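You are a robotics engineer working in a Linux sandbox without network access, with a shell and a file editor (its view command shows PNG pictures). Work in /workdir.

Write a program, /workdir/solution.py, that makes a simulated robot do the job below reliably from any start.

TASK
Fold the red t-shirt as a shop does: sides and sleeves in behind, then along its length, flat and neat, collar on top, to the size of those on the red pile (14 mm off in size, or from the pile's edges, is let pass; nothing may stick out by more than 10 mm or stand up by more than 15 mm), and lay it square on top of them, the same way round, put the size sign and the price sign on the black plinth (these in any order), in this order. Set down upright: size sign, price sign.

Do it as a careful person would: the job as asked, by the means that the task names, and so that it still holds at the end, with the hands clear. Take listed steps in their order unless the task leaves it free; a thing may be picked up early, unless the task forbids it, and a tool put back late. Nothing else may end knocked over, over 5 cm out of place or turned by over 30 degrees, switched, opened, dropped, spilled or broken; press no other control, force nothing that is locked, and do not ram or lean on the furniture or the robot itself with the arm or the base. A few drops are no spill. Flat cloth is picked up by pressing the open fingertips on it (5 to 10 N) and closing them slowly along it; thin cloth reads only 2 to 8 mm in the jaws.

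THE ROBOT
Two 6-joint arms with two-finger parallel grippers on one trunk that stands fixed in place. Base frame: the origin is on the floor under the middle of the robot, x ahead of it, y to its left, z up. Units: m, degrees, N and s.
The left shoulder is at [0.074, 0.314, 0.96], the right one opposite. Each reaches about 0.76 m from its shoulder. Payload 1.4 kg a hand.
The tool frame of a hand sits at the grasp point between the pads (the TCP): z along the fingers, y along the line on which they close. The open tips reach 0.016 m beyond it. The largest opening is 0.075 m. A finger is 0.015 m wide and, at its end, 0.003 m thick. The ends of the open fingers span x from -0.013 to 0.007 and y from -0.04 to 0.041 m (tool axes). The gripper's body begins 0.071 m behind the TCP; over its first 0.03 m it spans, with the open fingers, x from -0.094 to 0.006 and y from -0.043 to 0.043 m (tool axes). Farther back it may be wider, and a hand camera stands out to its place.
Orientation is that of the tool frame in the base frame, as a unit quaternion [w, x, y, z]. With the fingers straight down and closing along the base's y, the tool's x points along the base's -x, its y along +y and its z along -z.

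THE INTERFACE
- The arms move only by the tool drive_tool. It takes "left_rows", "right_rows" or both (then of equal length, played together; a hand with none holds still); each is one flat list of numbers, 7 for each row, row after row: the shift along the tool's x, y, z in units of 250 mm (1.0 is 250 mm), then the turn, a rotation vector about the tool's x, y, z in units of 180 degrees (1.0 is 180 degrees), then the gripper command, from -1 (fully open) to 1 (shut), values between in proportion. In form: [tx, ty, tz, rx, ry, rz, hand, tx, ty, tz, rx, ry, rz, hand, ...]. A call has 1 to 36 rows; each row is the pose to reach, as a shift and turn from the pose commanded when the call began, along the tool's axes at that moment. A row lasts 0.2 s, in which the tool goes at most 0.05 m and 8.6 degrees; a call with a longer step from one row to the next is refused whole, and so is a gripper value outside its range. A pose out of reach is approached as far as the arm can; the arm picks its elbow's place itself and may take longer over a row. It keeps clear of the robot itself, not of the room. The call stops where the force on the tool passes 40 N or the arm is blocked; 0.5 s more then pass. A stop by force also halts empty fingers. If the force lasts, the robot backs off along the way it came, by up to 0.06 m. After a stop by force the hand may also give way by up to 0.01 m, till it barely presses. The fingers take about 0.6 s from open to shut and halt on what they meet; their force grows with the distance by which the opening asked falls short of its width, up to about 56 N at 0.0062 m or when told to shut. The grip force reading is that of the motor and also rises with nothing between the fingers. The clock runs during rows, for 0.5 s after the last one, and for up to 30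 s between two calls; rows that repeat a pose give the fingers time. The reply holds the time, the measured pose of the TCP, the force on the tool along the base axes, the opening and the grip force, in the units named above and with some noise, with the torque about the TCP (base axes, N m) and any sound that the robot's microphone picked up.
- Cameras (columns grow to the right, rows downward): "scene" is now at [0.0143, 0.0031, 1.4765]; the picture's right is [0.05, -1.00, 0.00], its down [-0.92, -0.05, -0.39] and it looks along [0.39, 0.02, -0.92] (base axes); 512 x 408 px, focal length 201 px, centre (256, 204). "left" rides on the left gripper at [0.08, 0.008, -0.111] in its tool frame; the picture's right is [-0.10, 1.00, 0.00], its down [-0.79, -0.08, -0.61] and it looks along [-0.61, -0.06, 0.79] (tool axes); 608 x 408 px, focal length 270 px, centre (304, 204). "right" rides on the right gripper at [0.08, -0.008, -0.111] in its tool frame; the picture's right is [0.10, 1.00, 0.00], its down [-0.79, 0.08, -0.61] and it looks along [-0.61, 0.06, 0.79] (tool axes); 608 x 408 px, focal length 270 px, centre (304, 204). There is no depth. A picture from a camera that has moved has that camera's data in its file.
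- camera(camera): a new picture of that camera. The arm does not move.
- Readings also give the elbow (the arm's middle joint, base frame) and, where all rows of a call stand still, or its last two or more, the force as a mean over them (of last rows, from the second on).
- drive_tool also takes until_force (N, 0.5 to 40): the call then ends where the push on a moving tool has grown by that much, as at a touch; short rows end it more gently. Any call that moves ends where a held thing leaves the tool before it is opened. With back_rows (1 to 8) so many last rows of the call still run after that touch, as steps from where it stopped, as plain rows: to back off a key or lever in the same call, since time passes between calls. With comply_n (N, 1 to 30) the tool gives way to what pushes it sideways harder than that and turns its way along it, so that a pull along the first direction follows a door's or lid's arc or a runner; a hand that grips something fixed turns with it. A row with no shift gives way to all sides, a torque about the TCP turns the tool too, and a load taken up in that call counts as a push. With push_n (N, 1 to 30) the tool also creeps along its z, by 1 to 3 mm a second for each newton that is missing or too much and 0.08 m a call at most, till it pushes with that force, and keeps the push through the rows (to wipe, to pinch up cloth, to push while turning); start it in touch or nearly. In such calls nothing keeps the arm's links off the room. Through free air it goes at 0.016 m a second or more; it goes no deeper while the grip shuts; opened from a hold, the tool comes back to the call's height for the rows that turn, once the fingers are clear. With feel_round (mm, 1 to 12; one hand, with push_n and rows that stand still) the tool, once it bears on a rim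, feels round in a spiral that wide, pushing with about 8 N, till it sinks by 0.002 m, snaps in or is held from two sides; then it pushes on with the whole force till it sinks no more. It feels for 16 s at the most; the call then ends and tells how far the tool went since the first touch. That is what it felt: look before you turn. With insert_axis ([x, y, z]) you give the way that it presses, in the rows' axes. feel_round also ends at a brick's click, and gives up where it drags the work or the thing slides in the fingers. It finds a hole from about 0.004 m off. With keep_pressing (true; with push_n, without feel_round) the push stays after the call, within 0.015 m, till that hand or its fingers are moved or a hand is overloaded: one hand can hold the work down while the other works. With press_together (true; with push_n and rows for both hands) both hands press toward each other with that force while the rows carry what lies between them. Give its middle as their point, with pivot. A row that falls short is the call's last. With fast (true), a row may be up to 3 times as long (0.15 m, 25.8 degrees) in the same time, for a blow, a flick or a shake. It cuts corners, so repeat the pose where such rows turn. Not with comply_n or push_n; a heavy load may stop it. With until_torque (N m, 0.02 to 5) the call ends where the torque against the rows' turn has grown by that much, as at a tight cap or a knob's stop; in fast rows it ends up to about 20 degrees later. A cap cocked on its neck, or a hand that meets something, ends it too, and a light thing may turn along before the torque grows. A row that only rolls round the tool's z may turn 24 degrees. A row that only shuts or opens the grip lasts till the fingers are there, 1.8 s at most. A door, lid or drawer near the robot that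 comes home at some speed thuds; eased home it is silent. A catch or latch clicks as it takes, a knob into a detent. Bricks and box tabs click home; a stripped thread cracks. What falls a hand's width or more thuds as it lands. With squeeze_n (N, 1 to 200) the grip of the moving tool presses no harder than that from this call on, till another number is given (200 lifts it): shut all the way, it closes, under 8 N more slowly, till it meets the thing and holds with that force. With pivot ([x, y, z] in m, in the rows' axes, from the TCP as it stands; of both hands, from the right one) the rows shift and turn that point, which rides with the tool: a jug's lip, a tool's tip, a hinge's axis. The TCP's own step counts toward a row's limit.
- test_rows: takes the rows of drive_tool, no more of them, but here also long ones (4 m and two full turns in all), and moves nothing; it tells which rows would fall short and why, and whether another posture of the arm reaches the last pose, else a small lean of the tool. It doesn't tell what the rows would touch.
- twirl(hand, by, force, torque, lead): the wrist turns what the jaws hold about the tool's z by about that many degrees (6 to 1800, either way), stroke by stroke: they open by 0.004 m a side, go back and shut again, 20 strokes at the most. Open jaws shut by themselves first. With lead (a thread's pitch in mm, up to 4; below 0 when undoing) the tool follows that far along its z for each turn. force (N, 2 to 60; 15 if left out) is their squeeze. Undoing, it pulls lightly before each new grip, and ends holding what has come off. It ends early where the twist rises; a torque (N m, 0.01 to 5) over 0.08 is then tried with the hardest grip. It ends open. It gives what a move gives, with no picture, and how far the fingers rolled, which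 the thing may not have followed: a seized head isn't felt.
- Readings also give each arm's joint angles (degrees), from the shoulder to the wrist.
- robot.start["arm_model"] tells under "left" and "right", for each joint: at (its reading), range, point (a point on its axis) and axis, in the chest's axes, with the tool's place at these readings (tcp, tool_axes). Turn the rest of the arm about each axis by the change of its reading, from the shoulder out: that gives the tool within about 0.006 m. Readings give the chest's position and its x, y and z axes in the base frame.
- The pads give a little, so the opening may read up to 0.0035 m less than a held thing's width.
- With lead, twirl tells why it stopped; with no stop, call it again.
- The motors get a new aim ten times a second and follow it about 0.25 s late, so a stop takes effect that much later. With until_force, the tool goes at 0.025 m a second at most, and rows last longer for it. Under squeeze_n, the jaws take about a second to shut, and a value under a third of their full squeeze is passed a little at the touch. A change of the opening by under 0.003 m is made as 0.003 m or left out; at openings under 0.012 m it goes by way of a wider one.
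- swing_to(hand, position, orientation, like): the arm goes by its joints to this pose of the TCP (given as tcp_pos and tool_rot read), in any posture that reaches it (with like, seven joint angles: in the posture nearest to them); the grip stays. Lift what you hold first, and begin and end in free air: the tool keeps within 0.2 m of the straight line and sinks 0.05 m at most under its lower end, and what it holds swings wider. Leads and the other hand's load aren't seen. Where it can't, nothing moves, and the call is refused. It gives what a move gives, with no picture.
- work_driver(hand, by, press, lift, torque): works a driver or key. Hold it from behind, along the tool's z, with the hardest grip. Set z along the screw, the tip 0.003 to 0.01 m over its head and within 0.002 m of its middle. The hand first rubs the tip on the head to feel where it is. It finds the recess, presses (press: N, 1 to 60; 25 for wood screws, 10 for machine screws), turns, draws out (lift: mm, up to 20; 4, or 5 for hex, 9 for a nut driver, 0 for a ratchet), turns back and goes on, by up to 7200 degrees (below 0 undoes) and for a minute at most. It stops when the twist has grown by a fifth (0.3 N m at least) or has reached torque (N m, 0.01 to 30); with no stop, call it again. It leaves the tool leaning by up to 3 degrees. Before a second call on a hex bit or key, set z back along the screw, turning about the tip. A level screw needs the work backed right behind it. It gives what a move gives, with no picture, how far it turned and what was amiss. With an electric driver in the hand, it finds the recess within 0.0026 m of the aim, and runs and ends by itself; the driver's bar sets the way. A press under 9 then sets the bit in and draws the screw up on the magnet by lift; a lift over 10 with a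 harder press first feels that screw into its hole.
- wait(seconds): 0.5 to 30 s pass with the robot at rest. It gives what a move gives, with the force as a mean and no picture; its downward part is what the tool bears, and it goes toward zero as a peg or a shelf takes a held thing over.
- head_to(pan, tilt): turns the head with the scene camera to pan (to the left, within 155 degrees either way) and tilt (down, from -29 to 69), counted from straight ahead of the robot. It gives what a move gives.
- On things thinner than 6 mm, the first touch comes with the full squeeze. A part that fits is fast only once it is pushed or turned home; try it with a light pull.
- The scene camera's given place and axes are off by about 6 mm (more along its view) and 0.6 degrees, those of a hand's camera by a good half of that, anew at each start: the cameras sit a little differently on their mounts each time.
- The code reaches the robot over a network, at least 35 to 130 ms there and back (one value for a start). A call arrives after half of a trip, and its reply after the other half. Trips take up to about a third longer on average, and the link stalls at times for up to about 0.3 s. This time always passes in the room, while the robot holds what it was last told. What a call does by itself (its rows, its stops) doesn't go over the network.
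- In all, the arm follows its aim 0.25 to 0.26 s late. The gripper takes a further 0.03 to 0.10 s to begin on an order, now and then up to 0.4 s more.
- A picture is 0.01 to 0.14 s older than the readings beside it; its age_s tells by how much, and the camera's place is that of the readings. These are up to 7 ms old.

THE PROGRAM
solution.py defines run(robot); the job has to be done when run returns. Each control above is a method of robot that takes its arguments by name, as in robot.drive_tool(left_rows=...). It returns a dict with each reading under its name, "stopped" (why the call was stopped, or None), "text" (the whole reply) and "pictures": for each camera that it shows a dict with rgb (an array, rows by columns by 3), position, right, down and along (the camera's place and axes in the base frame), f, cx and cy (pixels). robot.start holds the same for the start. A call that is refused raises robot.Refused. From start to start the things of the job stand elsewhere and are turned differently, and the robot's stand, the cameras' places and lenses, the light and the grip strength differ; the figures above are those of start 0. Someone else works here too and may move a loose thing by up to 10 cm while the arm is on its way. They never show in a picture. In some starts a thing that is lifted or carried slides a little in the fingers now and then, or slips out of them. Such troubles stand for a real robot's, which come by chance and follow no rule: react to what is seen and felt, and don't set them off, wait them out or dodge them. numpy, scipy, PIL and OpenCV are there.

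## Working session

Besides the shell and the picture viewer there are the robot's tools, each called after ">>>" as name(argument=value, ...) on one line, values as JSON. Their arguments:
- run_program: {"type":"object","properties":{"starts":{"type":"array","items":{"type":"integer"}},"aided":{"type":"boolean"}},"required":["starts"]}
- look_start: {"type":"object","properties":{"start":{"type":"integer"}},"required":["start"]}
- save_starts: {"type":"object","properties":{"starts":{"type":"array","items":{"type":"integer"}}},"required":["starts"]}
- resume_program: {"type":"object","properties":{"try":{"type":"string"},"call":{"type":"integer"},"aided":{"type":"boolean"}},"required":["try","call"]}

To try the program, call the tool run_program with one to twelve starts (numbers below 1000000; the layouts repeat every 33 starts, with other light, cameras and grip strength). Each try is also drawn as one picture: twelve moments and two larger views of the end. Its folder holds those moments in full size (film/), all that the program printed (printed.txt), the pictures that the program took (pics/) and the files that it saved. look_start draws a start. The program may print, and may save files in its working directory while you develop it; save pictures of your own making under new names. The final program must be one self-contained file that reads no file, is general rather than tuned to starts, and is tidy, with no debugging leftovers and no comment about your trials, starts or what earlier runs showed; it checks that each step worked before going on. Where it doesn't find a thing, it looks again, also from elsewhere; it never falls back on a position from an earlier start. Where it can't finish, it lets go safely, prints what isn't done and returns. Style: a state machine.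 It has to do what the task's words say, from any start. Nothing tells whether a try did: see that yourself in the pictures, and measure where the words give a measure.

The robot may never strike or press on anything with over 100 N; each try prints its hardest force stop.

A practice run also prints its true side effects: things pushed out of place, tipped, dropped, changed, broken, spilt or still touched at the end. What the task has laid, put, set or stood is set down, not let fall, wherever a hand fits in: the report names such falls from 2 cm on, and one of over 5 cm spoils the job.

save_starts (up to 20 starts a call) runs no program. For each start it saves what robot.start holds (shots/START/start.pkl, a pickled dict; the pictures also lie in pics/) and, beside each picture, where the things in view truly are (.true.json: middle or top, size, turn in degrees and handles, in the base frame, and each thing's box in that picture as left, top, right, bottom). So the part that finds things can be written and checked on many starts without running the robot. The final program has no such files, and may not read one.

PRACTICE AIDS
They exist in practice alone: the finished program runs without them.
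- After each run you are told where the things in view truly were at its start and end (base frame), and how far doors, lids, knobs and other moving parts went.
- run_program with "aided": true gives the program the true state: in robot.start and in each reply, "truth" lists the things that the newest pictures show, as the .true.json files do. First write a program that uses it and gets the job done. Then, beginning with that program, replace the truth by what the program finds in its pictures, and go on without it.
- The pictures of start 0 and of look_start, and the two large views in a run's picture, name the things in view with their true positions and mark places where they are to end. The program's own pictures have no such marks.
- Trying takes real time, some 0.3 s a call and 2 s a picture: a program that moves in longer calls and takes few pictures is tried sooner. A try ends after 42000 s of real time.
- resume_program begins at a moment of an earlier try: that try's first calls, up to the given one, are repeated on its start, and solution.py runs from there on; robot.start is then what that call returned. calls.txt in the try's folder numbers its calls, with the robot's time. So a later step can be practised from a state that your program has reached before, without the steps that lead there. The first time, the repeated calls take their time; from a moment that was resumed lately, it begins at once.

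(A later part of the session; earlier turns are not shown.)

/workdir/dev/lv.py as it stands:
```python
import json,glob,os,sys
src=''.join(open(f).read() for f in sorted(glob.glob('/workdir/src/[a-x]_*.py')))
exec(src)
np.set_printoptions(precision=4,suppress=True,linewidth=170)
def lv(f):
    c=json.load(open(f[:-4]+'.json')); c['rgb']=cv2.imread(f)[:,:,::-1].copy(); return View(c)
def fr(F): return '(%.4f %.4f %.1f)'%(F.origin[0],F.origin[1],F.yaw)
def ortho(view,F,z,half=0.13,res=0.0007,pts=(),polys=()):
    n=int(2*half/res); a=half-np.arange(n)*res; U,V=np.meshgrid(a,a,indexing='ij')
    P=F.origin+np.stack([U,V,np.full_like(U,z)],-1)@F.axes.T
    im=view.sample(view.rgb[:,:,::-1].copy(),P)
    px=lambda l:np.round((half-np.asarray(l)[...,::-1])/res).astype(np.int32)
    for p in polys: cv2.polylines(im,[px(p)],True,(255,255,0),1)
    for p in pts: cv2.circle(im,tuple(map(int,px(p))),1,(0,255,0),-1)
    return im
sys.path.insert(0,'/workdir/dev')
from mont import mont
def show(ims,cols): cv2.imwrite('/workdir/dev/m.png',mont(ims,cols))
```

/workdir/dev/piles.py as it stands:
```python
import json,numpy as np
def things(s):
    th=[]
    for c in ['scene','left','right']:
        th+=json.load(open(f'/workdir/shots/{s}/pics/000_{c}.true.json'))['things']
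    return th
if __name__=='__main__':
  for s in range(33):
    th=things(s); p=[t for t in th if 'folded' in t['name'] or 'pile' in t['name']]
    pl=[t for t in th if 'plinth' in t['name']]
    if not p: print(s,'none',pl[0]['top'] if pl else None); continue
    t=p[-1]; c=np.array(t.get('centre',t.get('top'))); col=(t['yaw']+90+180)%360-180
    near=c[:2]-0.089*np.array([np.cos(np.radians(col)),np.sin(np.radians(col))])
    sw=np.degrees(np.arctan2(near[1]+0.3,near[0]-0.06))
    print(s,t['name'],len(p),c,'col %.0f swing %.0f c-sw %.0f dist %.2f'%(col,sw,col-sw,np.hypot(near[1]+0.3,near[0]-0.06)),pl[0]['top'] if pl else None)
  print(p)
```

```bash
cd /workdir; cat src/b_view.py src/b_view2.py src/f_signs.py; cat dev/dbg.py; cat dev/e24.py dev/e25.py dev/b.sh dev/g.sh
```

```text
# ---------------------------------------------------------------- pictures

class View:
    """A picture and the pose of its camera."""

    def __init__(self, picture):
        self.rgb = np.ascontiguousarray(picture["rgb"])
        self.origin = np.array(picture["position"], float)
        axes = np.column_stack([picture["right"], picture["down"], picture["along"]])
        self.axes = Rotation.from_matrix(axes).as_matrix()
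        self.focal = picture["f"]
        self.centre = vec(picture["cx"], picture["cy"]) - 0.5

    def corrected(self, mount, error=np.zeros(6), about=np.zeros(3)):
        """The view with its carrier moved by `error` about a point, and the camera moved by `mount` on it."""
        view = copy.copy(self)
        twist = exp_turn(error[3:])
        axes = twist @ self.axes
        view.origin = about + error[:3] + twist @ (self.origin - about) + axes @ mount[:3]
        view.axes = axes @ exp_turn(mount[3:])
        return view

    def without(self, frame, polygon, top):
        """The view with a thing on the table blacked out."""
        view = copy.copy(self)
        view.rgb = self.rgb.copy()
        for height in np.linspace(0, top, 5):
            outline = np.round(self.project(np.array([frame.at(*p, height) for p in polygon]))).astype(np.int32)
            cv2.fillPoly(view.rgb, [outline], 0)
            cv2.polylines(view.rgb, [outline], True, 0, 3)
        return view

    def project(self, points):
        local = (points - self.origin) @ self.axes
        return self.centre + self.focal * local[..., :2] / np.maximum(local[..., 2:], 1e-6)

    def rays(self, pixels):
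        plane = (np.asarray(pixels, float) - self.centre) / self.focal
        return np.concatenate([plane, np.ones_like(plane[..., :1])], -1) @ self.axes.T

    def lift(self, pixels, height):
        """The points at `height` over the table that the pixels show."""
        rays = self.rays(pixels)
        return self.origin + rays * (TABLE + height - self.origin[2]) / np.minimum(rays[..., 2:], -1e-3)

    def pixels(self):
        return np.moveaxis(np.indices(self.rgb.shape[:2])[::-1], 0, -1)

    def ground(self, height):
        return self.lift(self.pixels(), height)

    def sample(self, image, points):
        pixels = self.project(points).astype(np.float32)
        return cv2.remap(image, pixels[..., 0], pixels[..., 1], cv2.INTER_LINEAR)

    def redness(self):
        rgb = self.rgb.astype(np.float32)
        return (rgb[..., 0] - rgb[..., 1]) / (rgb[..., 0] + rgb[..., 1] + 10)

    def red_mask(self):
        """Red cloth; the yellow sign is told from it by its lack of blue."""
        rgb = cv2.GaussianBlur(self.rgb, (0, 0), 0.7).astype(np.float32)
        red, green, blue = np.moveaxis(rgb, -1, 0)
        return ((red - green) / (red + green + 10) > 0.25) & (green - blue < red - green)

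    def cloth_edges(self):
        """The border between red cloth and the bare table, to a fraction of a pixel."""
        redness, mask = self.redness(), self.red_mask()
        contours = cv2.findContours(mask.astype(np.uint8), cv2.RETR_EXTERNAL, cv2.CHAIN_APPROX_NONE)[0]
        pixels = np.vstack([np.zeros((0, 2), int)] + [c[:, 0] for c in contours if len(c) > 60])
        smooth = cv2.GaussianBlur(redness, (0, 0), 1.2)
        inward = np.column_stack([cv2.Sobel(smooth, cv2.CV_32F, *d)[pixels[:, 1], pixels[:, 0]]
                                  for d in ((1, 0), (0, 1))])
        inward /= np.linalg.norm(inward, axis=1, keepdims=True) + 1e-9
        line = (pixels[:, None] + np.arange(-5, 5.1, 0.25)[:, None] * inward[:, None]).T[::-1]
        profile = ndimage.map_coordinates(redness, line, order=1, cval=np.nan)
        bright = ndimage.map_coordinates(self.rgb[..., 0].astype(np.float32), line, order=1)
        low, high = profile[:6].mean(0), profile[-6:].mean(0)
        shift = 5.125 - 0.25 * np.clip((profile - low) / (high - low + 1e-6), 0, 1).sum(0)
        good = (high - low > 0.2) & (np.abs(shift) < 2.5) & (bright[:6].mean(0) > 0.8 * bright[-6:].mean(0))
        return (pixels + shift[:, None] * inward)[good]


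def table_grid(step, height, xs=(0.1, 0.9), ys=(-0.8, 0.8)):
    x, y = np.meshgrid(np.arange(*xs, step), np.arange(*ys, step), indexing="ij")
    return np.stack([x, y, np.full_like(x, TABLE + height)], -1)


# Outlines of the t-shirt. They begin at the hem, whose middle is the origin; u runs to the collar.
COLLAR = [(344.4, 54.5), (354.5, 45.7), (345.8, 29.5), (342, 16), (341, 1)]
OPEN_SIDE = [(0, 134.6), (205.6, 133.8), (191, 170), (265, 214), (275, 200), (296.3, 162), (318.3, 114.5)] + COLLAR
FOLDED_SIDE = [(0, 72), (100, 77), (180, 79), (270, 75), (315, 68)] + COLLAR
SHIRT, HALF_FOLDED, STRIP = mirrored(OPEN_SIDE), mirrored(FOLDED_SIDE, OPEN_SIDE), mirrored(FOLDED_SIDE)
HEM_CORNER, _, CUFF_LOW, CUFF_TOP, _, _, SHOULDER = SHIRT[:7]
CLOTH, FOLD_EDGE = 0.002, 0.005  # how high the outermost line of a flat edge and of a fold lies


def off_cuffs(local):
    return (np.abs(local[:, 1]) < 0.165) | (local[:, 0] > 0.264)


def fit_outline(points, frame, polygon, keep=None, scales=(0.01, 0.005, 0.002, 0.002)):
    """Moves `frame` till its polygon lies on the points; also gives how many of them lie on it."""
    for scale in np.repeat(scales, 3):
        local = frame.local(points)
        offset, normal, distance = polygon_offsets(local, polygon)
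        weight = (distance < 5 * scale) / (1 + (offset / scale) ** 2) * (keep(local) if keep else 1)
        rows = np.column_stack([normal, normal[:, 1] * local[:, 0] - normal[:, 0] * local[:, 1]])
        step = np.linalg.solve(rows.T @ (rows * weight[:, None]) + np.diag([0.1, 0.1, 0.001]),
                               rows.T @ (weight * offset))
        frame = frame.moved(step[0], step[1], np.degrees(step[2]))
    return frame, int((distance < 0.004).sum())


def match_outline(view, mask, polygon, height, yaws):
    """Where on the table the polygon covers the mask best, and how well."""
    step = 0.005
    middle = (polygon.min(0) + polygon.max(0)) / 2
    half = int(np.linalg.norm(polygon - middle, axis=1).max() / step) + 6
    grid = table_grid(step, height, xs=(0.0, 1.0))
    seen = view.sample(mask.astype(np.float32), grid)
    best = (0.0, None)
    for yaw in yaws:
        inside = np.zeros((2 * half + 1,) * 2, np.uint8)
        corners = Frame((0, 0), yaw).world(polygon - middle) / step + half
        cv2.fillPoly(inside, [np.round(corners[:, ::-1]).astype(np.int32)], 1)
        kernel = 2.0 * inside - cv2.dilate(inside, np.ones((7, 7)))
        score = cv2.filter2D(seen, -1, kernel.astype(np.float32) / inside.sum(), borderType=cv2.BORDER_CONSTANT)
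        if score.max() > best[0]:
            best = (score.max(), Frame(grid[np.unravel_index(score.argmax(), score.shape)], yaw).moved(*-middle))
    return best


def find_open_shirt(view):
    """The frame of the open shirt: origin in the middle of the hem, heading to the collar."""
    score, frame = match_outline(view, view.red_mask(), SHIRT, CLOTH, range(-45, 46, 3))
    if score < 0.75:
        raise Failed("no open red t-shirt in view")
    return fit_outline(view.lift(view.cloth_edges(), CLOTH), frame, SHIRT, off_cuffs)[0]


# Outlines, around their middles, of the pile and of the t-shirt when it is folded into a package.
WIDTH, LENGTH = 0.163, 0.178
PILE = mirrored([(-85, 55), (-76, 68), (-30, 76), (40, 77), (62, 74), (73, 57), (83, 41), (75, 22)])
PACKAGE = mirrored([(-89, 75), (-40, 80), (20, 78), (70, 70), (78, 44)])
PILE_TOP, PACKAGE_TOP = 0.04, 0.024


def red_blobs(view):
    """Masks of the red things on the table that are about as large as a folded shirt."""
    labels, count = ndimage.label(ndimage.binary_fill_holes(view.red_mask()))
    seen = view.sample(labels.astype(np.float32), table_grid(0.005, 0.02))
    return [labels == k for k in range(1, count + 1) if 0.5 < (seen == k).sum() * 0.005**2 / (WIDTH * LENGTH) < 1.7]


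def block_edges(view, frame, polygon, top):
    """The border of a rounded block; on the sides that face the camera it is the foot, on the others the top."""
    pixels = view.cloth_edges()
    local = frame.local(view.lift(pixels, top / 2))
    _, normals, distance = polygon_offsets(local, polygon)
    facing = ((frame.local(view.origin) - local) * normals).sum(1) > 0
    return view.lift(pixels, np.where(facing, 0.008, top - 0.008)[:, None])[distance < 0.03]


def find_block(view, polygon, top, near=None):
    """The frame of a folded shirt or a pile of them: the one nearest to `near`, and heading about as that does."""
    yaws = range(-48, 49, 3) if near is None else near.yaw + np.arange(-42, 43, 3)
    found = [match_outline(view, blob, polygon * 1.05, top / 2, yaws) for blob in red_blobs(view)]
    found = [(score, frame) for score, frame in found if score > 0.6]
    if not found:
        raise Failed("no folded red t-shirt in view")
    frame = max(found, key=lambda f: f[0] if near is None else -np.linalg.norm(f[1].origin - near.origin))[1]
    for _ in range(2):
        frame = fit_outline(block_edges(view, frame, polygon, top), frame, polygon, scales=(0.008, 0.004))[0]
    return frame


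SIGN_SIZE = vec(0.052, 0.026, 0.042)
SIGN_NAMES = ("size sign", "price sign")  # the white one and the yellow one
CORNERS = np.array([(-1, 1), (1, 1), (1, -1), (-1, -1)])
PLINTH, PLINTH_TOP = CORNERS * (0.035, 0.092), 0.015
MID_TABLE = CORNERS * (0.22, 0.5) + (0.55, 0)


def tints(view, table):
    """How blue, how warm and how light each pixel is, next to the wood of the table."""
    rgb = cv2.GaussianBlur(view.rgb.astype(np.float32), (0, 0), 0.6) + 4
    wood = (inside(view.ground(0), table) > 0) & ~view.red_mask()
    if wood.sum() < 2000:
        raise Failed("the table is not in view")
    wood &= rgb[..., 1] > 0.6 * np.percentile(rgb[wood, 1], 90)
    return [tint / np.median(tint[wood]) for tint in (rgb[..., 2] / rgb[..., 1], rgb[..., 0] / rgb[..., 1], rgb[..., 1])]


def find_table(view):
    """The outline of the table top, a little inside its edges."""
    blue, warm, light = tints(view, MID_TABLE)
    wood = (np.abs(blue - 1) < 0.07) & (np.abs(warm - 1) < 0.05) & (light > 0.5)
    labels, count = ndimage.label(ndimage.binary_opening(wood, np.ones((5, 5))))
    if not count:
        raise Failed("the table is not in view")
    return hull(view.ground(0)[ndimage.binary_erosion(labels == np.bincount(labels[labels > 0]).argmax()), :2])


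def find_plinth(view, table):
    dark = (tints(view, table)[2] < 0.45) & ~view.red_mask() & (inside(view.ground(0), table) > 0)
    score, frame = match_outline(view, dark, PLINTH, PLINTH_TOP / 2, range(-30, 31, 3))
    if score < 0.6:
        raise Failed("the black plinth is not in view")
    return frame


def find_sign(view, table, name, base=0.0):
    """The frame of a sign that stands upright `base` over the table: origin in its middle, heading along it."""
    blue, _, light = tints(view, table)
    white = name == SIGN_NAMES[0]
    if white:
        cloth = ndimage.binary_dilation(ndimage.binary_fill_holes(view.red_mask()))
        strength = np.clip((blue - 1.03) / 0.11, 0, 1) * np.clip((light - 0.45) / 0.2, 0, 1) * ~cloth
    else:
        strength = np.clip((0.9 - blue) / 0.3, 0, 1)
    top = view.ground(base + SIGN_SIZE[2])
    labels, _ = ndimage.label(ndimage.binary_opening(strength > 0.6, np.ones((3, 3))) & (inside(top, table) > 0))

    def drawn(pose, pixels):
        frame = Frame(pose[:2], pose[2] * 1000)
        faces = [view.project(np.array([frame.at(*corner, base + z) for corner in CORNERS * SIGN_SIZE[:2] / 2]))
                 for z in (0, SIGN_SIZE[2])]
        whole, lid = (np.clip(0.5 + inside(pixels, hull(p)) / 2, 0, 1) for p in (np.vstack(faces), faces[1]))
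        return 0.4 * whole + 0.6 * lid if white else whole

    best = (0.3, None)
    for label, box in enumerate(ndimage.find_objects(labels), 1):
        blob = top[labels == label, :2]
        if not 0.025 < np.ptp(blob, axis=0).max() < 0.12:
            continue
        margin = (box[0].stop - box[0].start + box[1].stop - box[1].start) // 5 + 2
        window = tuple(slice(max(s.start - margin, 0), s.stop + margin) for s in box)
        pixels, seen = view.pixels()[window], strength[window]
        for yaw in (0, 0.06, 0.12):
            fit = optimize.least_squares(lambda pose: (drawn(pose, pixels) - seen).ravel(), np.r_[blob.mean(0), yaw],
                                         x_scale=0.01, max_nfev=20)
            misfit = 2 * fit.cost / (drawn(fit.x, pixels) ** 2).sum().clip(1)
            if misfit < best[0]:
                best = (misfit, Frame(fit.x[:2], wrap(fit.x[2] * 1000, 180)))
    if best[1] is None:
        raise Failed(f"the {name} is not in view, or not upright")
    return best[1]

# ---------------------------------------------------------------- handling the signs

SIGN_FOOT = CORNERS * SIGN_SIZE[:2] / 2
SIGN_GRIP, SIGN_CARRY, SIGN_HOVER = 0.013, 0.009, 0.08  # heights: of the fingertips at it, of it when carried, over it
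SIGN_SQUEEZE, FULL_SQUEEZE = 30, 200


def sign_block(frame, base=0.0):
    return Block(frame, SIGN_FOOT, base + SIGN_SIZE[2], base)


class SignGrip:
    """A grip from above, with the hand turned by `heading` against the sign and leaning ahead by `tilt`."""

    def __init__(self, hand, heading, tilt):
        self.hand, self.heading, self.tilt = hand, heading, tilt
        self.span = SIGN_SIZE[0] if heading % 180 else SIGN_SIZE[1]
        self.opening = min(self.span + 0.03, FULL_OPEN)

    def pose(self, frame, height):
        rot = attitude(frame.yaw + self.heading, self.tilt)
        return frame.at(0, 0, height + SIGN_GRIP + 0.008) + 0.008 * rot[:, 2], rot

    def possible(self, frame, height, blocks):
        """Whether the hand can be at a sign there, with its fingers and its camera clear of the blocks."""
        tip, rot = self.pose(frame, height)
        return reachable(self.hand, tip, rot, 0.016) and keeps_clear(tip, rot, self.opening, blocks)

    def hover(self, frame, base):
        tip, rot = self.pose(frame, base + SIGN_HOVER - SIGN_GRIP)
        return tip, lean_to_reach(self.hand, tip, rot, most=30)


def sign_route(grip, sign, goal, table, blocks):
    """Frames and heights for a low way round the blocks; low, so that a sign that slips does not fall far."""
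    hand, start = grip.hand, sign.frame

    def unwound(frame):
        radial = bearing(frame.origin - arm_base(hand))
        return Frame(frame.origin, radial + wrap(frame.yaw + grip.heading - radial) - grip.heading)

    start, end = unwound(start), unwound(goal.frame)
    middle = start.towards(end, 0.5)
    detours = sorted(itertools.product(np.arange(-0.15, 0.16, 0.05), repeat=2), key=np.linalg.norm)
    for step in detours:
        via = Frame(middle.origin[:2] + step, middle.yaw)
        route = []
        for frame in start.way_to(via) + via.way_to(end)[1:]:
            foot = hull(frame.world(SIGN_FOOT))
            near = [block.top for block in blocks if gap(foot, block.outline) < 0.035]
            height = SIGN_CARRY + max([0] + [top for top in near if top <= PLINTH_TOP])
            if (inside(foot, table).min() < 0.01 or not grip.possible(frame, height, blocks)
                    or any(block.top > PLINTH_TOP and gap(foot, block.outline) < 0.008 for block in blocks)):
                break
            route.append((frame, height))
        else:
            return route
    return None


def plan_sign(hand, sign, goals, table, blocks):
    """The easiest grip with which the hand can bring the sign to one of the goals, that goal, and the route."""
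    grips = [SignGrip(hand, heading, tilt) for heading in (0, 90, 180, 270) for tilt in range(0, 46, 5)]
    for grip in sorted(grips, key=lambda grip: grip.tilt + (22 if grip.heading % 180 else 0)):
        if grip.possible(sign.frame, sign.base, blocks):
            for goal in [goal for goal in goals if grip.possible(goal.frame, goal.base, blocks)][:4]:
                route = sign_route(grip, sign, goal, table, blocks)
                if route:
                    return grip, goal, route
    raise Failed(f"the {hand} hand has no way to move the sign")


def move_sign(arms, sign, grip, goal, route):
    """From over the sign: takes it, carries it along the route and sets it down."""
    hand = grip.hand
    tip, rot = grip.pose(sign.frame, sign.base)
    arms.move(hand, tip + 0.04 * UP, rot, opening=grip.opening, speed=0.08)
    arms.trim(hand, tip + 0.04 * UP, 0.003)
    if not arms.shift({hand: -0.04 * UP}, speed=0.06):
        raise Failed("the hand was stopped on its way down to the sign")
    arms.grip([hand], 0, 6, squeeze_n=SIGN_SQUEEZE)
    if abs(arms.width(hand) - grip.span) > 0.006:
        raise Failed("the fingers did not catch the sign")
    held = arms.tip(hand)[0] - tip
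    path = [grip.pose(frame, height + held[2]) for frame, height in route]
    arms.move(hand, *path[0], speed=0.05)
    arms.trim(hand, path[0][0], 0.003)
    droop = arms.target(hand)[0][2] - arms.tip(hand)[0][2]
    if (not arms.follow({hand: [(tip + droop * UP, rot) for tip, rot in path[1:]]}, speed=0.12)
            or abs(arms.width(hand) - grip.span) > 0.006):
        raise Failed("the sign did not come along")
    arms.trim(hand, path[-1][0], 0.003)
    for _ in range(3):
        left = arms.tip(hand)[0][2] - grip.pose(goal.frame, goal.base + held[2])[0][2]
        if left < 0.0015:
            break
        arms.shift({hand: -min(left + 0.001, 0.012 if _ == 0 else 0.004) * UP}, speed=0.03)
    arms.follow({hand: [arms.target(hand)] * 4}, opening=grip.opening, squeeze_n=FULL_SQUEEZE)
    arms.rise([hand], goal.base + SIGN_HOVER, speed=0.08)

# ======== development aids
import time, json, os, glob, traceback
np.set_printoptions(precision=4,suppress=True,linewidth=170)
T0=time.time()
LOG=open('log.txt','w',buffering=1)
def log(*a): LOG.write(' '.join(str(x) for x in a)+'\n')
_print=print
def print(*a): _print(*a); log('PRINT',*a)
_play=Arms.play
NC=[0]; TEXT=[]; LT=[0]; TRUTH={}
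class Spy:
    def __init__(s,r): s.r=r
    def __getattr__(s,k):
        f=getattr(s.r,k)
        if k in('start','Refused'): return f
        def g(**kw):
            NC[0]+=1; r=f(**kw); LT[0]=r.get('t',LT[0])
            for t in r.get('truth') or []:
                n=t['name']+('' if 'folded' not in t['name'] else 'T' if t['centre'][2]>0.76 else 'B'); TRUTH[n]=t
            if k=='drive_tool': TEXT.append(r['text'])
            return r
        return g
_init=Arms.__init__
def init(self,robot): _init(self,Spy(robot))
Arms.__init__=init
def play(self,rows,**o):
    TEXT.clear(); ok=_play(self,rows,**o); l=self.reading
    extra=[x[:250] for x in '\n'.join(TEXT).split('\n') if x and not x.startswith(('left_','right_','chest','head','t:','left joints','right joints'))]
    for hand,rr in rows.items():
        want=rr[-1][0]; tip,R=self.tip(hand)
        log(f"  #{NC[0]} t={l['t']} {hand[0]} n={len(rr)} tip={((tip-UP*TABLE)*1000).round(1)} d={((self.read_pose(hand)[0]-want)*1000).round(0)} z={R[:,2].round(2)} F={l[hand+'_force']} w={l[hand+'_gripper_width']*1000:.1f} gf={l[hand+'_finger_force']} wall={time.time()-T0:.0f}",o or '',extra or '','' if ok else 'NOTOK')
    return ok
Arms.play=play
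NS=[0]; STATE=['']
def snap(arms,cam,name):
    v=arms.calibration.view(*arms.shot(cam)); keep(v,cam,name); return v
def keep(v,cam,name):
    NS[0]+=1; f='v%02d_%s_%s'%(NS[0],name,cam[0]); cv2.imwrite(f+'.png',v.rgb[:,:,::-1])
    json.dump(dict(position=v.origin.tolist(),right=v.axes[:,0].tolist(),down=v.axes[:,1].tolist(),along=v.axes[:,2].tolist(),f=v.focal,cx=v.centre[0]+.5,cy=v.centre[1]+.5),open(f+'.json','w'))
    log('  pic',f)
Arms.look=lambda self,cam: snap(self,cam,STATE[0])
def fr(F): return '(%.4f %.4f %.1f)'%(F.origin[0],F.origin[1],F.yaw)
def number(): return int(os.getcwd().split('start')[-1])
def counter():
    try: k=int(open('/workdir/dev/counter').read())
    except Exception: k=0
    open('/workdir/dev/counter','w').write(str(k+1)); return k
def profile(view,shirt,name):
    l=shirt.local(view.lift(view.cloth_edges(),0.005)); out=[]
    for s in (1,-1):
        row=[]
        for u in (0.02,0.07,0.12,0.17,0.22,0.27,0.31):
            m=(np.abs(l[:,0]-u)<0.012)&(l[:,1]*s>0.04)&(l[:,1]*s<0.16)
            row.append(np.median(l[m,1]*s)*1000 if m.sum()>2 else np.nan)
        out.append(row)
    out=np.array(out); f=lambda r:' '.join('%4.0f'%x for x in r)
    log('  PROF %-14s'%name,'L',f(out[0]),'| R',f(out[1]),'| W',f(out.sum(0)))
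def overhead(arms,hand,point,dist=0.33):
    best=None
    for yaw in range(-120,121,15):
      for tilt in range(-10,46,5):
        rot=attitude(yaw,tilt); ray=rot@unit(vec(-0.42,0,0.9)); cam=point-ray*dist; pos=cam-rot@HAND_CAMERA
        P=Posture(hand,pos,rot)
        if P.reachable(0.022) and np.all(np.abs(P.joints)<(135,107,163,79,70,108)) and (best is None or ray[2]<best[0]): best=(ray[2],pos+rot@TIP,rot)
    arms.travel(hand,best[1],best[2],FULL_OPEN)
def measure(arms,F,name,hand='right',z=0.0,side=True,dist=0.33):
    overhead(arms,hand,F.at(0,0,z),dist)
    v=snap(arms,hand,name+'top'); l=F.local(v.lift(v.cloth_edges(),z+0.01)); l=l[np.abs(l).max(1)<0.125]
    if len(l)>5: log('MEAS',name,fr(F),'u',np.percentile(l[:,0]*1000,(0.3,99.7)).round(),'v',np.percentile(l[:,1]*1000,(0.3,99.7)).round(),'size',np.diff(np.percentile(l*1000,(0.3,99.7),axis=0),axis=0).round())
    if side:
        a=bearing(F.origin-arm_base(hand)); t=F.at(0,0,z+0.08)-turn("z",a)[:,0]*0.15; arms.travel(hand,t,lean_to_reach(hand,t,attitude(a,45)),FULL_OPEN); snap(arms,hand,name+'side')
    arms.park(hand)
def truths(tag):
    for n,t in TRUTH.items():
        if n=='red t-shirt': log('  TRUE',tag,'shirt',t['centre'],'top',t['top_z'],'own',t['own_corners'][:2],'neck',t['neck'])
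        elif 'folded' in n and tag in('line_up','fetch_pile','stack','return_pile','place_signs','end'): log('  TRUE',tag,n[-1],t['centre'],t['yaw'],t['tilt'])
        elif 'sign' in n and tag in('clear_room','place_signs','end'): log('  TRUE',tag,n,t['centre'],t['yaw'],t['tilt'])
def enc(x):
    if isinstance(x,Frame): return dict(F=[*x.origin[:2],x.yaw])
    if isinstance(x,np.ndarray): return dict(A=x.tolist())
    if isinstance(x,dict): return dict(D={k:enc(v) for k,v in x.items()})
    if isinstance(x,(list,tuple)): return [enc(v) for v in x]
    return x.item() if isinstance(x,np.generic) else x
def dec(x):
    if isinstance(x,list): return [dec(v) for v in x]
    if isinstance(x,dict): return Frame(x['F'][:2],x['F'][2]) if 'F' in x else np.array(x['A']) if 'A' in x else {k:dec(v) for k,v in x['D'].items()}
    return x
SAVED=[]; BEFORE={}; STOP=[None]; FIRST=[None]
class Stop(Exception): pass
def traced(name,f):
    def g(self):
        if FIRST[0]: first=FIRST.pop(); FIRST.append(None); return getattr(self,first)
        STATE[0]=name; a=self.arms
        SAVED.append(dict(t=LT[0],call=NC[0],state=name,job={k:enc(v) for k,v in self.__dict__.items() if k not in('robot','arms')},cal=enc(a.calibration.__dict__),aim=enc(a.aim),opening=a.opening)); json.dump(SAVED,open('states.json','w'))
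        log('STATE',name,'call',NC[0],'t',LT[0],'shirt',self.shirt and fr(self.shirt),'pile',self.pile and fr(self.pile))
        if name in BEFORE: BEFORE[name](self)
        if STOP[0]==name: raise Stop()
        try: return f(self)
        except Failed: log(traceback.format_exc(limit=-3)); raise
        finally: truths(name)
    g.__name__=name; return g
_src=open('/workdir/src/g_job.py').read()
import re as _re
for _n in _re.findall(r'def (\w+)\(self\):',_src[_src.index('--- states'):]):
    if not _n.startswith('find_'): setattr(Job,_n,traced(_n,getattr(Job,_n)))
_fs=Job.find_shirt
def _find_shirt(self,*a,**k):
    v=_fs(self,*a,**k); log('  found',fr(self.shirt)); profile(v,self.shirt,STATE[0]); return v
Job.find_shirt=_find_shirt
_fp=Job.find_package
def _find_package(self):
    want=self.shirt; v=_fp(self); l=self.shirt.local(block_edges(v,self.shirt,PACKAGE,0.024)); log('  package',fr(self.shirt),'want',fr(want),'size',(np.ptp(l,axis=0)*1000).round()); return v
Job.find_package=_find_package
_fsl=find_sleeve
def find_sleeve(view,shirt,sign):
    f=_fsl(view,shirt,sign); log('  sleeve swing %.1f'%(sign*(f.yaw-shirt.yaw))); return f
_ls=Job.locate_sign
def _locate(self,view,name):
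    b=_ls(self,view,name); t=TRUTH.get(name); log('  sign',name,fr(b.frame),b.base,t and (((b.frame.origin-t['centre'])[:2]*1000).round(),round(wrap(b.frame.yaw-t['yaw'],180)))); return b
Job.locate_sign=_locate
_ms=move_sign
def move_sign(arms,sign,grip,goal,route):
    log('  MOVE',grip.hand,'heading',grip.heading,'tilt',grip.tilt,fr(sign.frame),'->',fr(goal.frame),len(route)); return _ms(arms,sign,grip,goal,route)
_pp=push_pile
def push_pile(arms,push,blocks):
    h,o,p=push_poses(push,blocks); truths('fetch_pile'); log('  PUSH',h,'open %.0f'%(o*1000),'z',p[2][1][:,2].round(2),fr(push.start),'->',fr(push.end),'offset %.0f strain %.1f'%(push.offset*1000,push.strain)); return _pp(arms,push,blocks)
def setup(job): pass
def run(robot):
    job=Job(robot); t=robot.start['t']
    if t>1:
        for f in sorted(glob.glob('/workdir/runs/*_start%d/states.json'%number()),reverse=True):
            s=[s for s in json.load(open(f)) if abs(s['t']-t)<0.06]
            if s: break
        s=s[0]; log('resumed',f,s['state']); job.__dict__.update({k:dec(v) for k,v in s['job'].items()}); job.arms.calibration.__dict__.update(dec(s['cal']))
        job.arms.aim={h:tuple(p) for h,p in dec(s['aim']).items()}; job.arms.opening=s['opening']; FIRST[0]=s['state']; NC[0]=s['call']+1
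    setup(job)
    try: job.run()
    except Stop: pass
    except Exception: log('CRASH',traceback.format_exc()); _print('CRASH')
    log('END t',LT[0])
def setup(job):
    def fin(j):
        if not getattr(j,'judged',0): j.judged=1; measure(j.arms,j.pile,'final',z=0.045)
    BEFORE['return_pile']=fin
    BEFORE['stack']=lambda j: measure(j.arms,j.shirt,'pk',hand='left')
    STOP[0]='place_signs'
    c=carry
    def carry2(arms,paths,speed):
        c(arms,paths,speed); snap(arms,'right','carry')
    globals()['carry']=carry2
def setup(job):
    def fin(j):
        if not getattr(j,'judged',0): j.judged=1; snap(j.arms,'scene','final'); measure(j.arms,j.pile,'final',z=0.045); truths('end')
    BEFORE['return_pile']=fin
    STOP[0]='return_pile'
    c=carry
    def carry2(arms,paths,speed):
        snap(arms,'right','carry'); c(arms,paths,speed)
    globals()['carry']=carry2
#!/bin/sh
cd /workdir; cat src/[a-x]_*.py dev/dbg.py "$@" > solution.py; python3 -m py_compile solution.py && echo built
#!/bin/bash
# g.sh RUN pattern : grep the logs
for s in $(ls -d /workdir/runs/${1}_start* | sed 's/.*start//' | sort -n); do echo "== $s"; grep -E "$2" /workdir/runs/${1}_start$s/log.txt | cut -c1-${3:-170}; done
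```

```bash
cd /workdir; ls; ls dev | tr '\n' ' '; ls runs | sed 's/_start.*//' | uniq -c | tr '\n' ' '; cat dev/h25.py; cat dev/lay.py; cat dev/fake.py; nproc
```

```text
__pycache__
dev
old
pics
runs
shots
solution.py
src
start0
b.sh bb.sh cal.py cal2.py cal3.py cal4.py counter dbg.py e1.py e10.py e11.py e12.py e13.py e14.py e15.py e16.py e17.py e18.py e19.py e2.py e20.py e21.py e22.py e23.py e24.py e25.py e3.py e4.py e5.py e6.py e7.py e8.py e9.py fake.py g.sh h11.py h12.py h14.py h15.py h16.py h17.py h18.py h19.py h20.py h21.py h22.py h23.py h24.py h25.py h26.py h27.py h9.py handerr.py kin.py l2.py lay.py lib0.py list.py lv.py m.png m2.png mont.py o.sh ortho.py p.sh piles.py prep.pkl t1.py t2.py t3.py tips.py tmpl.py v.py views.pkl       1 002       1 004       1 005       4 006       3 007       8 008      12 009      12 010      12 011      12 012      12 013       1 014       1 015       1 016       1 017       1 018       1 019       1 020       1 021       1 022       1 023       1 024       1 025       1 026       1 027       1 028       1 029       1 030      12 031      12 032       1 033       1 034       1 035       1 036       1 037       1 038       1 039       1 040       1 041       1 042       1 043       1 044       1 045      12 046       1 047       1 048 exec(open('/workdir/dev/lay.py').read().split("if __name__")[0])
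import time
YG=float(sys.argv[1]); cases=[]
for d in sorted(glob.glob('runs/046_start*')):
    j=json.load(open(d+'/states.json'))[-1]['job']; F=lambda k:Frame(j[k]['F'][:2],j[k]['F'][2]); cases.append((d[-4:],F('pile'),F('plinth')))
for k in (6,8,9,10,13,19,22,25,28): d=lay(k); cases.append((k,d['pile'],d['plinth']))
for k,p,pl in cases:
    B=[Block(pl,PLINTH,PLINTH_TOP)]
    G=Frame((max(p.origin[0]-0.2*(YG-p.origin[1]),min(p.origin[0],0.47)),YG),4); out=[]; cur=p; t=time.time(); g=1
    for goal,st in ((G,ALL_STANCES),(p,LEANING_STANCES)):
        for i in range(7):
            if cur.distance(goal)<0.004 and abs(cur.yaw-goal.yaw)<1: break
            try: P,(h,o,poses)=plan_push(cur,goal,st,B)
            except Failed as e: out.append(str(e)); break
            out.append('%s%+.0f/%.0f/o%.0f'%(h[0],-P.side*P.length*100,P.offset*1000,o*1000)); cur=P.end; g=min([g]+[gap(f.world(PILE),B[0].outline) for f in P.frames()])
        out.append('|')
    print(k,'(%.2f %.2f %.0f)'%(*p.origin[:2],p.yaw),'gap %.0f %.0f'%(1000*gap(p.world(PILE),B[0].outline),g*1000),'%.2f'%G.origin[0],*out,'%.0fs'%(time.time()-t))
exec(open('/workdir/dev/lv.py').read())
from piles import things
def lay(k):
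    th=things(k%33); d={}
    t=[t for t in th if t['name']=='red t-shirt'][0]; c=np.array(t['own_corners']); h=(c[0]+c[1])/2
    d['shirt']=Frame(h[:2]+(0.01,0),bearing(np.array(t['neck'])[:2]-h[:2]))
    p=([t for t in th if 'folded' in t['name'] or 'pile' in t['name']] or [dict(centre=[0.55,-0.5,0],yaw=-90)])[-1]; c=np.array(p.get('centre',p.get('top')))
    d['pile']=Frame(c[:2]+(0.01,0),wrap(p['yaw']+90))
    pl=[t for t in th if 'plinth' in t['name']][0]; d['plinth']=Frame(np.array(pl['top'][:2])+(0.01,0),0); d['edge']=pl['top'][0]-0.09+0.01
    d['signs']={}
    for n in SIGN_NAMES:
        s=[t for t in th if n in t['name']]
        if s: d['signs'][n]=Frame(np.array(s[0].get('centre',s[0].get('top'))[:2])+(0.01,0),s[0]['yaw'])
    return d
if __name__=='__main__':
  for k in range(33):
    try: d=lay(k)
    except Exception as e: print(k,e); continue
    f=lambda F:'(%.2f %.2f %3.0f)'%(F.origin[0],F.origin[1],F.yaw)
    left=d['pile'].world(CORNERS*(0.089,0.0815))[:,1].max()
    print('%2d edge %.3f'%(k,d['edge']),'shirt',f(d['shirt']),'pile',f(d['pile']),'left %.2f'%left,'plinth %.2f'%(d['plinth'].origin[1]+0.092),*[f(s) for s in d['signs'].values()])
"""dry run of solution.py against a kinematic stand-in (checks script errors, reach and row limits only)"""
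import os,sys,pickle,shutil
sys.path.insert(0,'/workdir/dev')
import lay as LAY
k=int(sys.argv[1]); d='/tmp/fake_start%d'%k; shutil.rmtree(d,ignore_errors=True); os.makedirs(d); os.chdir(d)
exec(open('/workdir/solution.py').read())
D=LAY.lay(k); cv=lambda f:Frame(f.origin,f.yaw); SG={n:sign_block(cv(f)) for n,f in D['signs'].items()}; W=[0.003]
class Fake:
    class Refused(Exception): pass
    def __init__(s):
        s.start=pickle.load(open('/workdir/shots/%d/start.pkl'%(k%33),'rb')); s.t=0; s.cmd={}; s.pose={}; s.w={h:0.075 for h in HANDS}
        for h in HANDS:
            w,x,y,z=s.start[h+'_tool_rot']; s.pose[h]=(np.array(s.start[h+'_tcp_pos']),Rotation.from_quat([x,y,z,w]).as_matrix())
    def r(s):
        o=dict(t=round(s.t,1),stopped=None,text='',pictures={})
        for h in HANDS:
            x,y,z,w=Rotation.from_matrix(s.pose[h][1]).as_quat()
            o.update({h+'_tcp_pos':s.pose[h][0].tolist(),h+'_tool_rot':[w,x,y,z],h+'_force':[0,0,0],h+'_gripper_width':s.w[h],h+'_finger_force':0})
        return o
    def wait(s,seconds): s.t+=seconds; return s.r()
    def head_to(s,**k): return s.r()
    def camera(s,camera): o=s.r(); o['pictures'][camera]=s.start['pictures'][camera]; return o
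    def drive_tool(s,**kw):
        n=set()
        for h in HANDS:
            if h+'_rows' in kw:
                rows=np.array(kw[h+'_rows']).reshape(-1,7); n.add(len(rows)); p0,R0=s.cmd.get(h,s.pose[h]); p,R=p0,R0; assert len(rows)<=36
                for r in rows:
                    p2,R2=p0+R0@r[:3]*0.25,R0@exp_turn(r[3:6]*np.pi)
                    m=3 if kw.get('fast') else 1; assert np.linalg.norm(p2-p)<=0.05*m and np.degrees(np.linalg.norm(log_turn(R.T@R2)))<=8.6*m,'row too long'
                    P=Posture(h,p2,R2)
                    if P.slack<0.003 or np.any(np.abs(P.joints)>(145,116,172,88,80,117)): log('UNREACHABLE',STATE[0],h,p2,P.joints.round(0),P.slack)
                    p,R=p2,R2
                s.cmd[h]=s.pose[h]=(p,R); s.w[h]=max((1-rows[-1,6])/2*0.075,W[0])
        for h in HANDS:
            p,R=s.pose[h]; z=J[0].arms.tip(h,(p,R))[0][2] if J else 9; s.pose[h]=(p+UP*max(0,TABLE-z),R)
        assert len(n)==1; s.t+=0.5+0.2*n.pop(); return s.r()
J=[]
def survey(self):
    J.append(self); self.park(); self.shirt=cv(D['shirt']); self.pile=cv(D['pile']); self.plinth=cv(D['plinth']); self.edge=D['edge']+0.003
    self.table=np.array([(self.edge,0.55),(0.9,0.55),(0.9,-0.7),(self.edge,-0.7)]); self.choose_spot(); log('spot',fr(self.spot)); return self.clear_room
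Job.survey=survey
Arms.look=lambda s,c:None
Job.find_shirt=Job.find_package=Job.find_pile=lambda *a,**k:None
Job.locate_sign=lambda s,v,n:SG[n]
find_plinth=lambda *a:cv(D['plinth'])
find_sleeve=lambda v,shirt,s:shirt.moved(*SHOULDER*(1,s),s*15).moved(*-SHOULDER*(1,s))
shoulder_corner=lambda v,strip,s:strip.at(0.33,0.064*s)
def block_edges(view,frame,polygon,top):
    a=np.linspace(0,1,30)[:,None,None]; return frame.world((polygon+(np.roll(polygon,-1,0)-polygon)*a).reshape(-1,2))
_m=move_sign
def move_sign(arms,sign,grip,goal,route):
    W[0]=grip.span; _m(arms,sign,grip,goal,route); W[0]=0.003
    SG[min(SG,key=lambda n:SG[n].frame.distance(sign.frame))]=goal
if os.path.exists('/workdir/dev/fake2.py'): exec(open('/workdir/dev/fake2.py').read())
def setup(job): pass
run(Fake()); LOG.close()
L=open('log.txt').read().split('\n'); _print(k,'\n'.join([x[:170] for x in L if x.startswith(('UNREACH',))][:2]+[x[:170] for x in L if x.startswith(('  MOVE','END'))][-int(sys.argv[2]):]))
if any('CRASH' in x for x in L): _print('\n'.join(L[-12:]))
2
```

```bash
cd /workdir; python3 dev/lay.py; python3 dev/h25.py -0.12
```

```text
 0 edge 0.335 shirt (0.40 0.03   1) pile (0.58 -0.28 -18) left -0.18 plinth -0.25 (0.41 0.26 -17) (0.54 0.43 -111)
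 1 edge 0.235 shirt (0.32 -0.04  -6) pile (0.49 -0.43  -7) left -0.33 plinth -0.35 (0.41 0.32 -104) (0.48 0.22 -118)
 2 edge 0.185 shirt (0.30 0.01   5) pile (0.53 -0.34  -9) left -0.24 plinth -0.25 (0.26 0.46 -86) (0.27 0.31 153)
 3 edge 0.235 shirt (0.28 0.03  -2) pile (0.58 -0.35   2) left -0.26 plinth -0.30 (0.31 0.26  51) (0.42 0.35  16)
 4 edge 0.285 shirt (0.38 0.00   4) pile (0.59 -0.28   7) left -0.18 plinth -0.25 (0.43 0.24 159) (0.65 0.32 -140)
 5 edge 0.285 shirt (0.34 -0.01   7) pile (0.59 -0.30  -3) left -0.22 plinth -0.25 (0.48 0.46 -97) (0.38 0.26 -153)
 6 edge 0.235 shirt (0.28 -0.08  -6) pile (0.59 -0.40   6) left -0.31 plinth -0.35 (0.35 0.14 160) (0.40 0.23 163)
 7 edge 0.285 shirt (0.37 -0.02  -3) pile (0.56 -0.50   0) left -0.42 plinth -0.35 (0.38 0.26  30) (0.42 0.14  33)
 8 edge 0.335 shirt (0.37 -0.05  -3) pile (0.58 -0.53 -20) left -0.42 plinth -0.35 (0.45 0.27 -99) (0.49 0.12 170)
 9 edge 0.285 shirt (0.31 -0.07   2) pile (0.57 -0.38  14) left -0.28 plinth -0.35 (0.40 0.12 -124) (0.59 0.33 -101)
10 edge 0.235 shirt (0.29 0.02   0) pile (0.57 -0.40 -24) left -0.29 plinth -0.35 (0.39 0.39 164) (0.60 0.20 -84)
11 edge 0.285 shirt (0.37 0.04  15) pile (0.58 -0.27   1) left -0.19 plinth -0.20 (0.48 0.39  73) (0.55 0.45 165)
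12 edge 0.235 shirt (0.31 0.03  15) pile (0.47 -0.31   5) left -0.22 plinth -0.20 (0.33 0.36 -120) (0.46 0.44 -40)
13 edge 0.335 shirt (0.40 -0.06   9) pile (0.56 -0.50   0) left -0.42 plinth -0.30 (0.38 0.25 -173) (0.45 0.17 -61)
14 edge 0.285 shirt (0.35 -0.07  -2) pile (0.56 -0.50   0) left -0.42 plinth -0.35 (0.35 0.18  16) (0.56 0.22 -72)
15 edge 0.235 shirt (0.29 0.00   5) pile (0.47 -0.41  -8) left -0.32 plinth -0.25 (0.40 0.22 -12) (0.32 0.26  66)
16 edge 0.335 shirt (0.35 0.00   1) pile (0.56 -0.50   0) left -0.42 plinth -0.25 (0.45 0.21 163) (0.42 0.39 -156)
17 edge 0.235 shirt (0.32 -0.04   9) pile (0.60 -0.34  -5) left -0.25 plinth -0.30 (0.38 0.31  51) (0.48 0.33 165)
18 edge 0.285 shirt (0.34 -0.08  -4) pile (0.56 -0.50   0) left -0.42 plinth -0.35 (0.38 0.21   1) (0.38 0.29 145)
19 edge 0.335 shirt (0.42 -0.11   4) pile (0.57 -0.46  31) left -0.34 plinth -0.35 (0.41 0.20 -114) (0.49 0.34 150)
20 edge 0.335 shirt (0.37 -0.03  -3) pile (0.56 -0.50   0) left -0.42 plinth -0.40 (0.43 0.21 -69) (0.52 0.13 -42)
21 edge 0.285 shirt (0.38 -0.05   7) pile (0.56 -0.50   0) left -0.42 plinth -0.30 (0.40 0.35 -58) (0.35 0.27 123)
22 edge 0.185 shirt (0.31 -0.06  13) pile (0.41 -0.48  -5) left -0.39 plinth -0.30 (0.26 0.28 -47) (0.42 0.27 -65)
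23 edge 0.185 shirt (0.29 -0.11   3) pile (0.56 -0.50   0) left -0.42 plinth -0.35 (0.35 0.40 -74) (0.28 0.27 -132)
24 edge 0.285 shirt (0.38 -0.05   7) pile (0.56 -0.50   0) left -0.42 plinth -0.30 (0.41 0.30  91) (0.45 0.37   8)
25 edge 0.235 shirt (0.30 -0.07   0) pile (0.50 -0.39  27) left -0.28 plinth -0.35 (0.37 0.12 -39) (0.60 0.22  30)
26 edge 0.185 shirt (0.27 -0.06  -8) pile (0.45 -0.47 -36) left -0.35 plinth -0.40 (0.39 0.16 -49) (0.57 0.15 113)
27 edge 0.235 shirt (0.26 0.09   2) pile (0.53 -0.28 -19) left -0.18 plinth -0.20 (0.39 0.38 -127) (0.46 0.37 -50)
28 edge 0.285 shirt (0.32 -0.09   7) pile (0.60 -0.45  -5) left -0.36 plinth -0.35 (0.34 0.23 -93) (0.49 0.28   0)
29 edge 0.185 shirt (0.26 0.01   2) pile (0.47 -0.44 -24) left -0.33 plinth -0.30 (0.28 0.31   3) (0.40 0.28  78)
30 edge 0.285 shirt (0.30 0.04  -2) pile (0.56 -0.50   0) left -0.42 plinth -0.25 (0.48 0.29  -9) (0.58 0.39  51)
31 edge 0.285 shirt (0.34 0.04  -3) pile (0.53 -0.31  -9) left -0.21 plinth -0.25 (0.41 0.47 -28) (0.54 0.28  75)
32 edge 0.235 shirt (0.35 0.12 -10) pile (0.51 -0.22  10) left -0.13 plinth -0.20 (0.33 0.37 116) (0.51 0.47 -26)
2013 (0.57 -0.28 -14) gap 23 18 0.53 r+16/35/o67 | r-8/-20/o25 r-8/14/o19 | 0s
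2017 (0.57 -0.27 10) gap 82 74 0.54 r+15/2/o48 | r-15/-10/o21 | 0s
2021 (0.55 -0.53 -19) gap 33 25 0.47 r+12/10/o17 r+12/10/o17 r+10/-2/o36 r+10/-2/o75 | r-8/-20/o48 r-12/8/o75 r-12/8/o75 r-12/8/o36 | 0s
2024 (0.57 -0.28 4) gap 79 56 0.54 r+8/11/o48 r+8/11/o75 | r-8/-11/o21 r-8/-11/o36 | 0s
2025 (0.45 -0.32 8) gap 24 24 0.45 r+10/-10/o75 r+10/-10/o75 | r-10/7/o48 r-10/7/o75 | 0s
2026 (0.63 -0.39 3) gap 101 74 0.57 r+14/11/o17 r+14/11/o36 | r-14/-11/o17 r-14/-11/o29 | 0s
2031 (0.51 -0.45 19) gap 19 16 0.47 r+5/-30/o29 r+14/-1/o72 r+14/-1/o75 | r-11/-10/o48 r-8/-20/o75 r-14/3/o75 | 1s
2032 (0.55 -0.46 34) gap 13 1000 0.48 no hand can reach the side of the pile | | 16s
2036 (0.45 -0.47 -28) gap 29 29 0.45 r+8/20/o75 r+14/6/o75 r+14/6/o75 | r-11/-0/o48 r-12/-3/o75 r-12/-3/o75 | 0s
2039 (0.44 -0.46 -33) gap 39 39 0.44 r+8/30/o75 r+14/2/o75 r+14/2/o75 | r-11/-0/o72 r-12/-4/o75 r-12/-4/o75 | 0s
2040 (0.52 -0.28 -17) gap 71 57 0.49 r+8/39/o58 r+8/39/o58 | r-8/-20/o36 r-8/14/o25 | 0s
2045 (0.50 -0.24 12) gap 53 47 0.48 r+12/-1/o75 | r-12/-11/o36 | 0s
6 (0.59 -0.40 6) gap 137 118 0.53 r+14/8/o21 r+14/8/o72 | r-14/-10/o21 r-14/-10/o72 | 0s
8 (0.58 -0.53 -20) gap 23 21 0.50 r+12/10/o16 r+8/10/o16 r+12/8/o19 r+12/8/o75 | r-8/-20/o36 r-12/7/o75 r-12/7/o48 r-12/7/o25 | 0s
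9 (0.57 -0.38 14) gap 61 55 0.51 r+13/-0/o25 r+13/-0/o75 | r-13/-7/o25 r-13/-7/o75 | 0s
10 (0.57 -0.40 -24) gap 111 111 0.52 r+8/30/o19 r+11/12/o21 r+11/12/o72 | r-16/-10/o25 r-13/18/o19 | 0s
13 (0.56 -0.50 0) gap 15 15 0.48 r+11/-20/o21 r+8/-0/o21 r+8/-0/o21 r+5/10/o36 r+8/-11/o72 | r-16/-40/o56 r-12/27/o75 r-12/27/o75 | 2s
19 (0.57 -0.46 31) gap 10 1000 0.50 no hand can reach the side of the pile | | 16s
22 (0.41 -0.48 -5) gap 17 17 0.41 r+12/3/o75 r+12/3/o75 r+12/3/o75 | r-12/2/o75 r-12/2/o75 r-12/2/o75 | 0s
25 (0.50 -0.39 27) gap 41 32 0.47 r+14/-20/o36 r+14/-20/o75 | r-14/5/o36 r-14/5/o75 | 0s
28 (0.60 -0.45 -5) gap 102 87 0.54 r+11/10/o21 r+11/14/o25 r+11/14/o72 | r-12/-10/o21 r-11/2/o72 r-11/2/o36 | 0s
```

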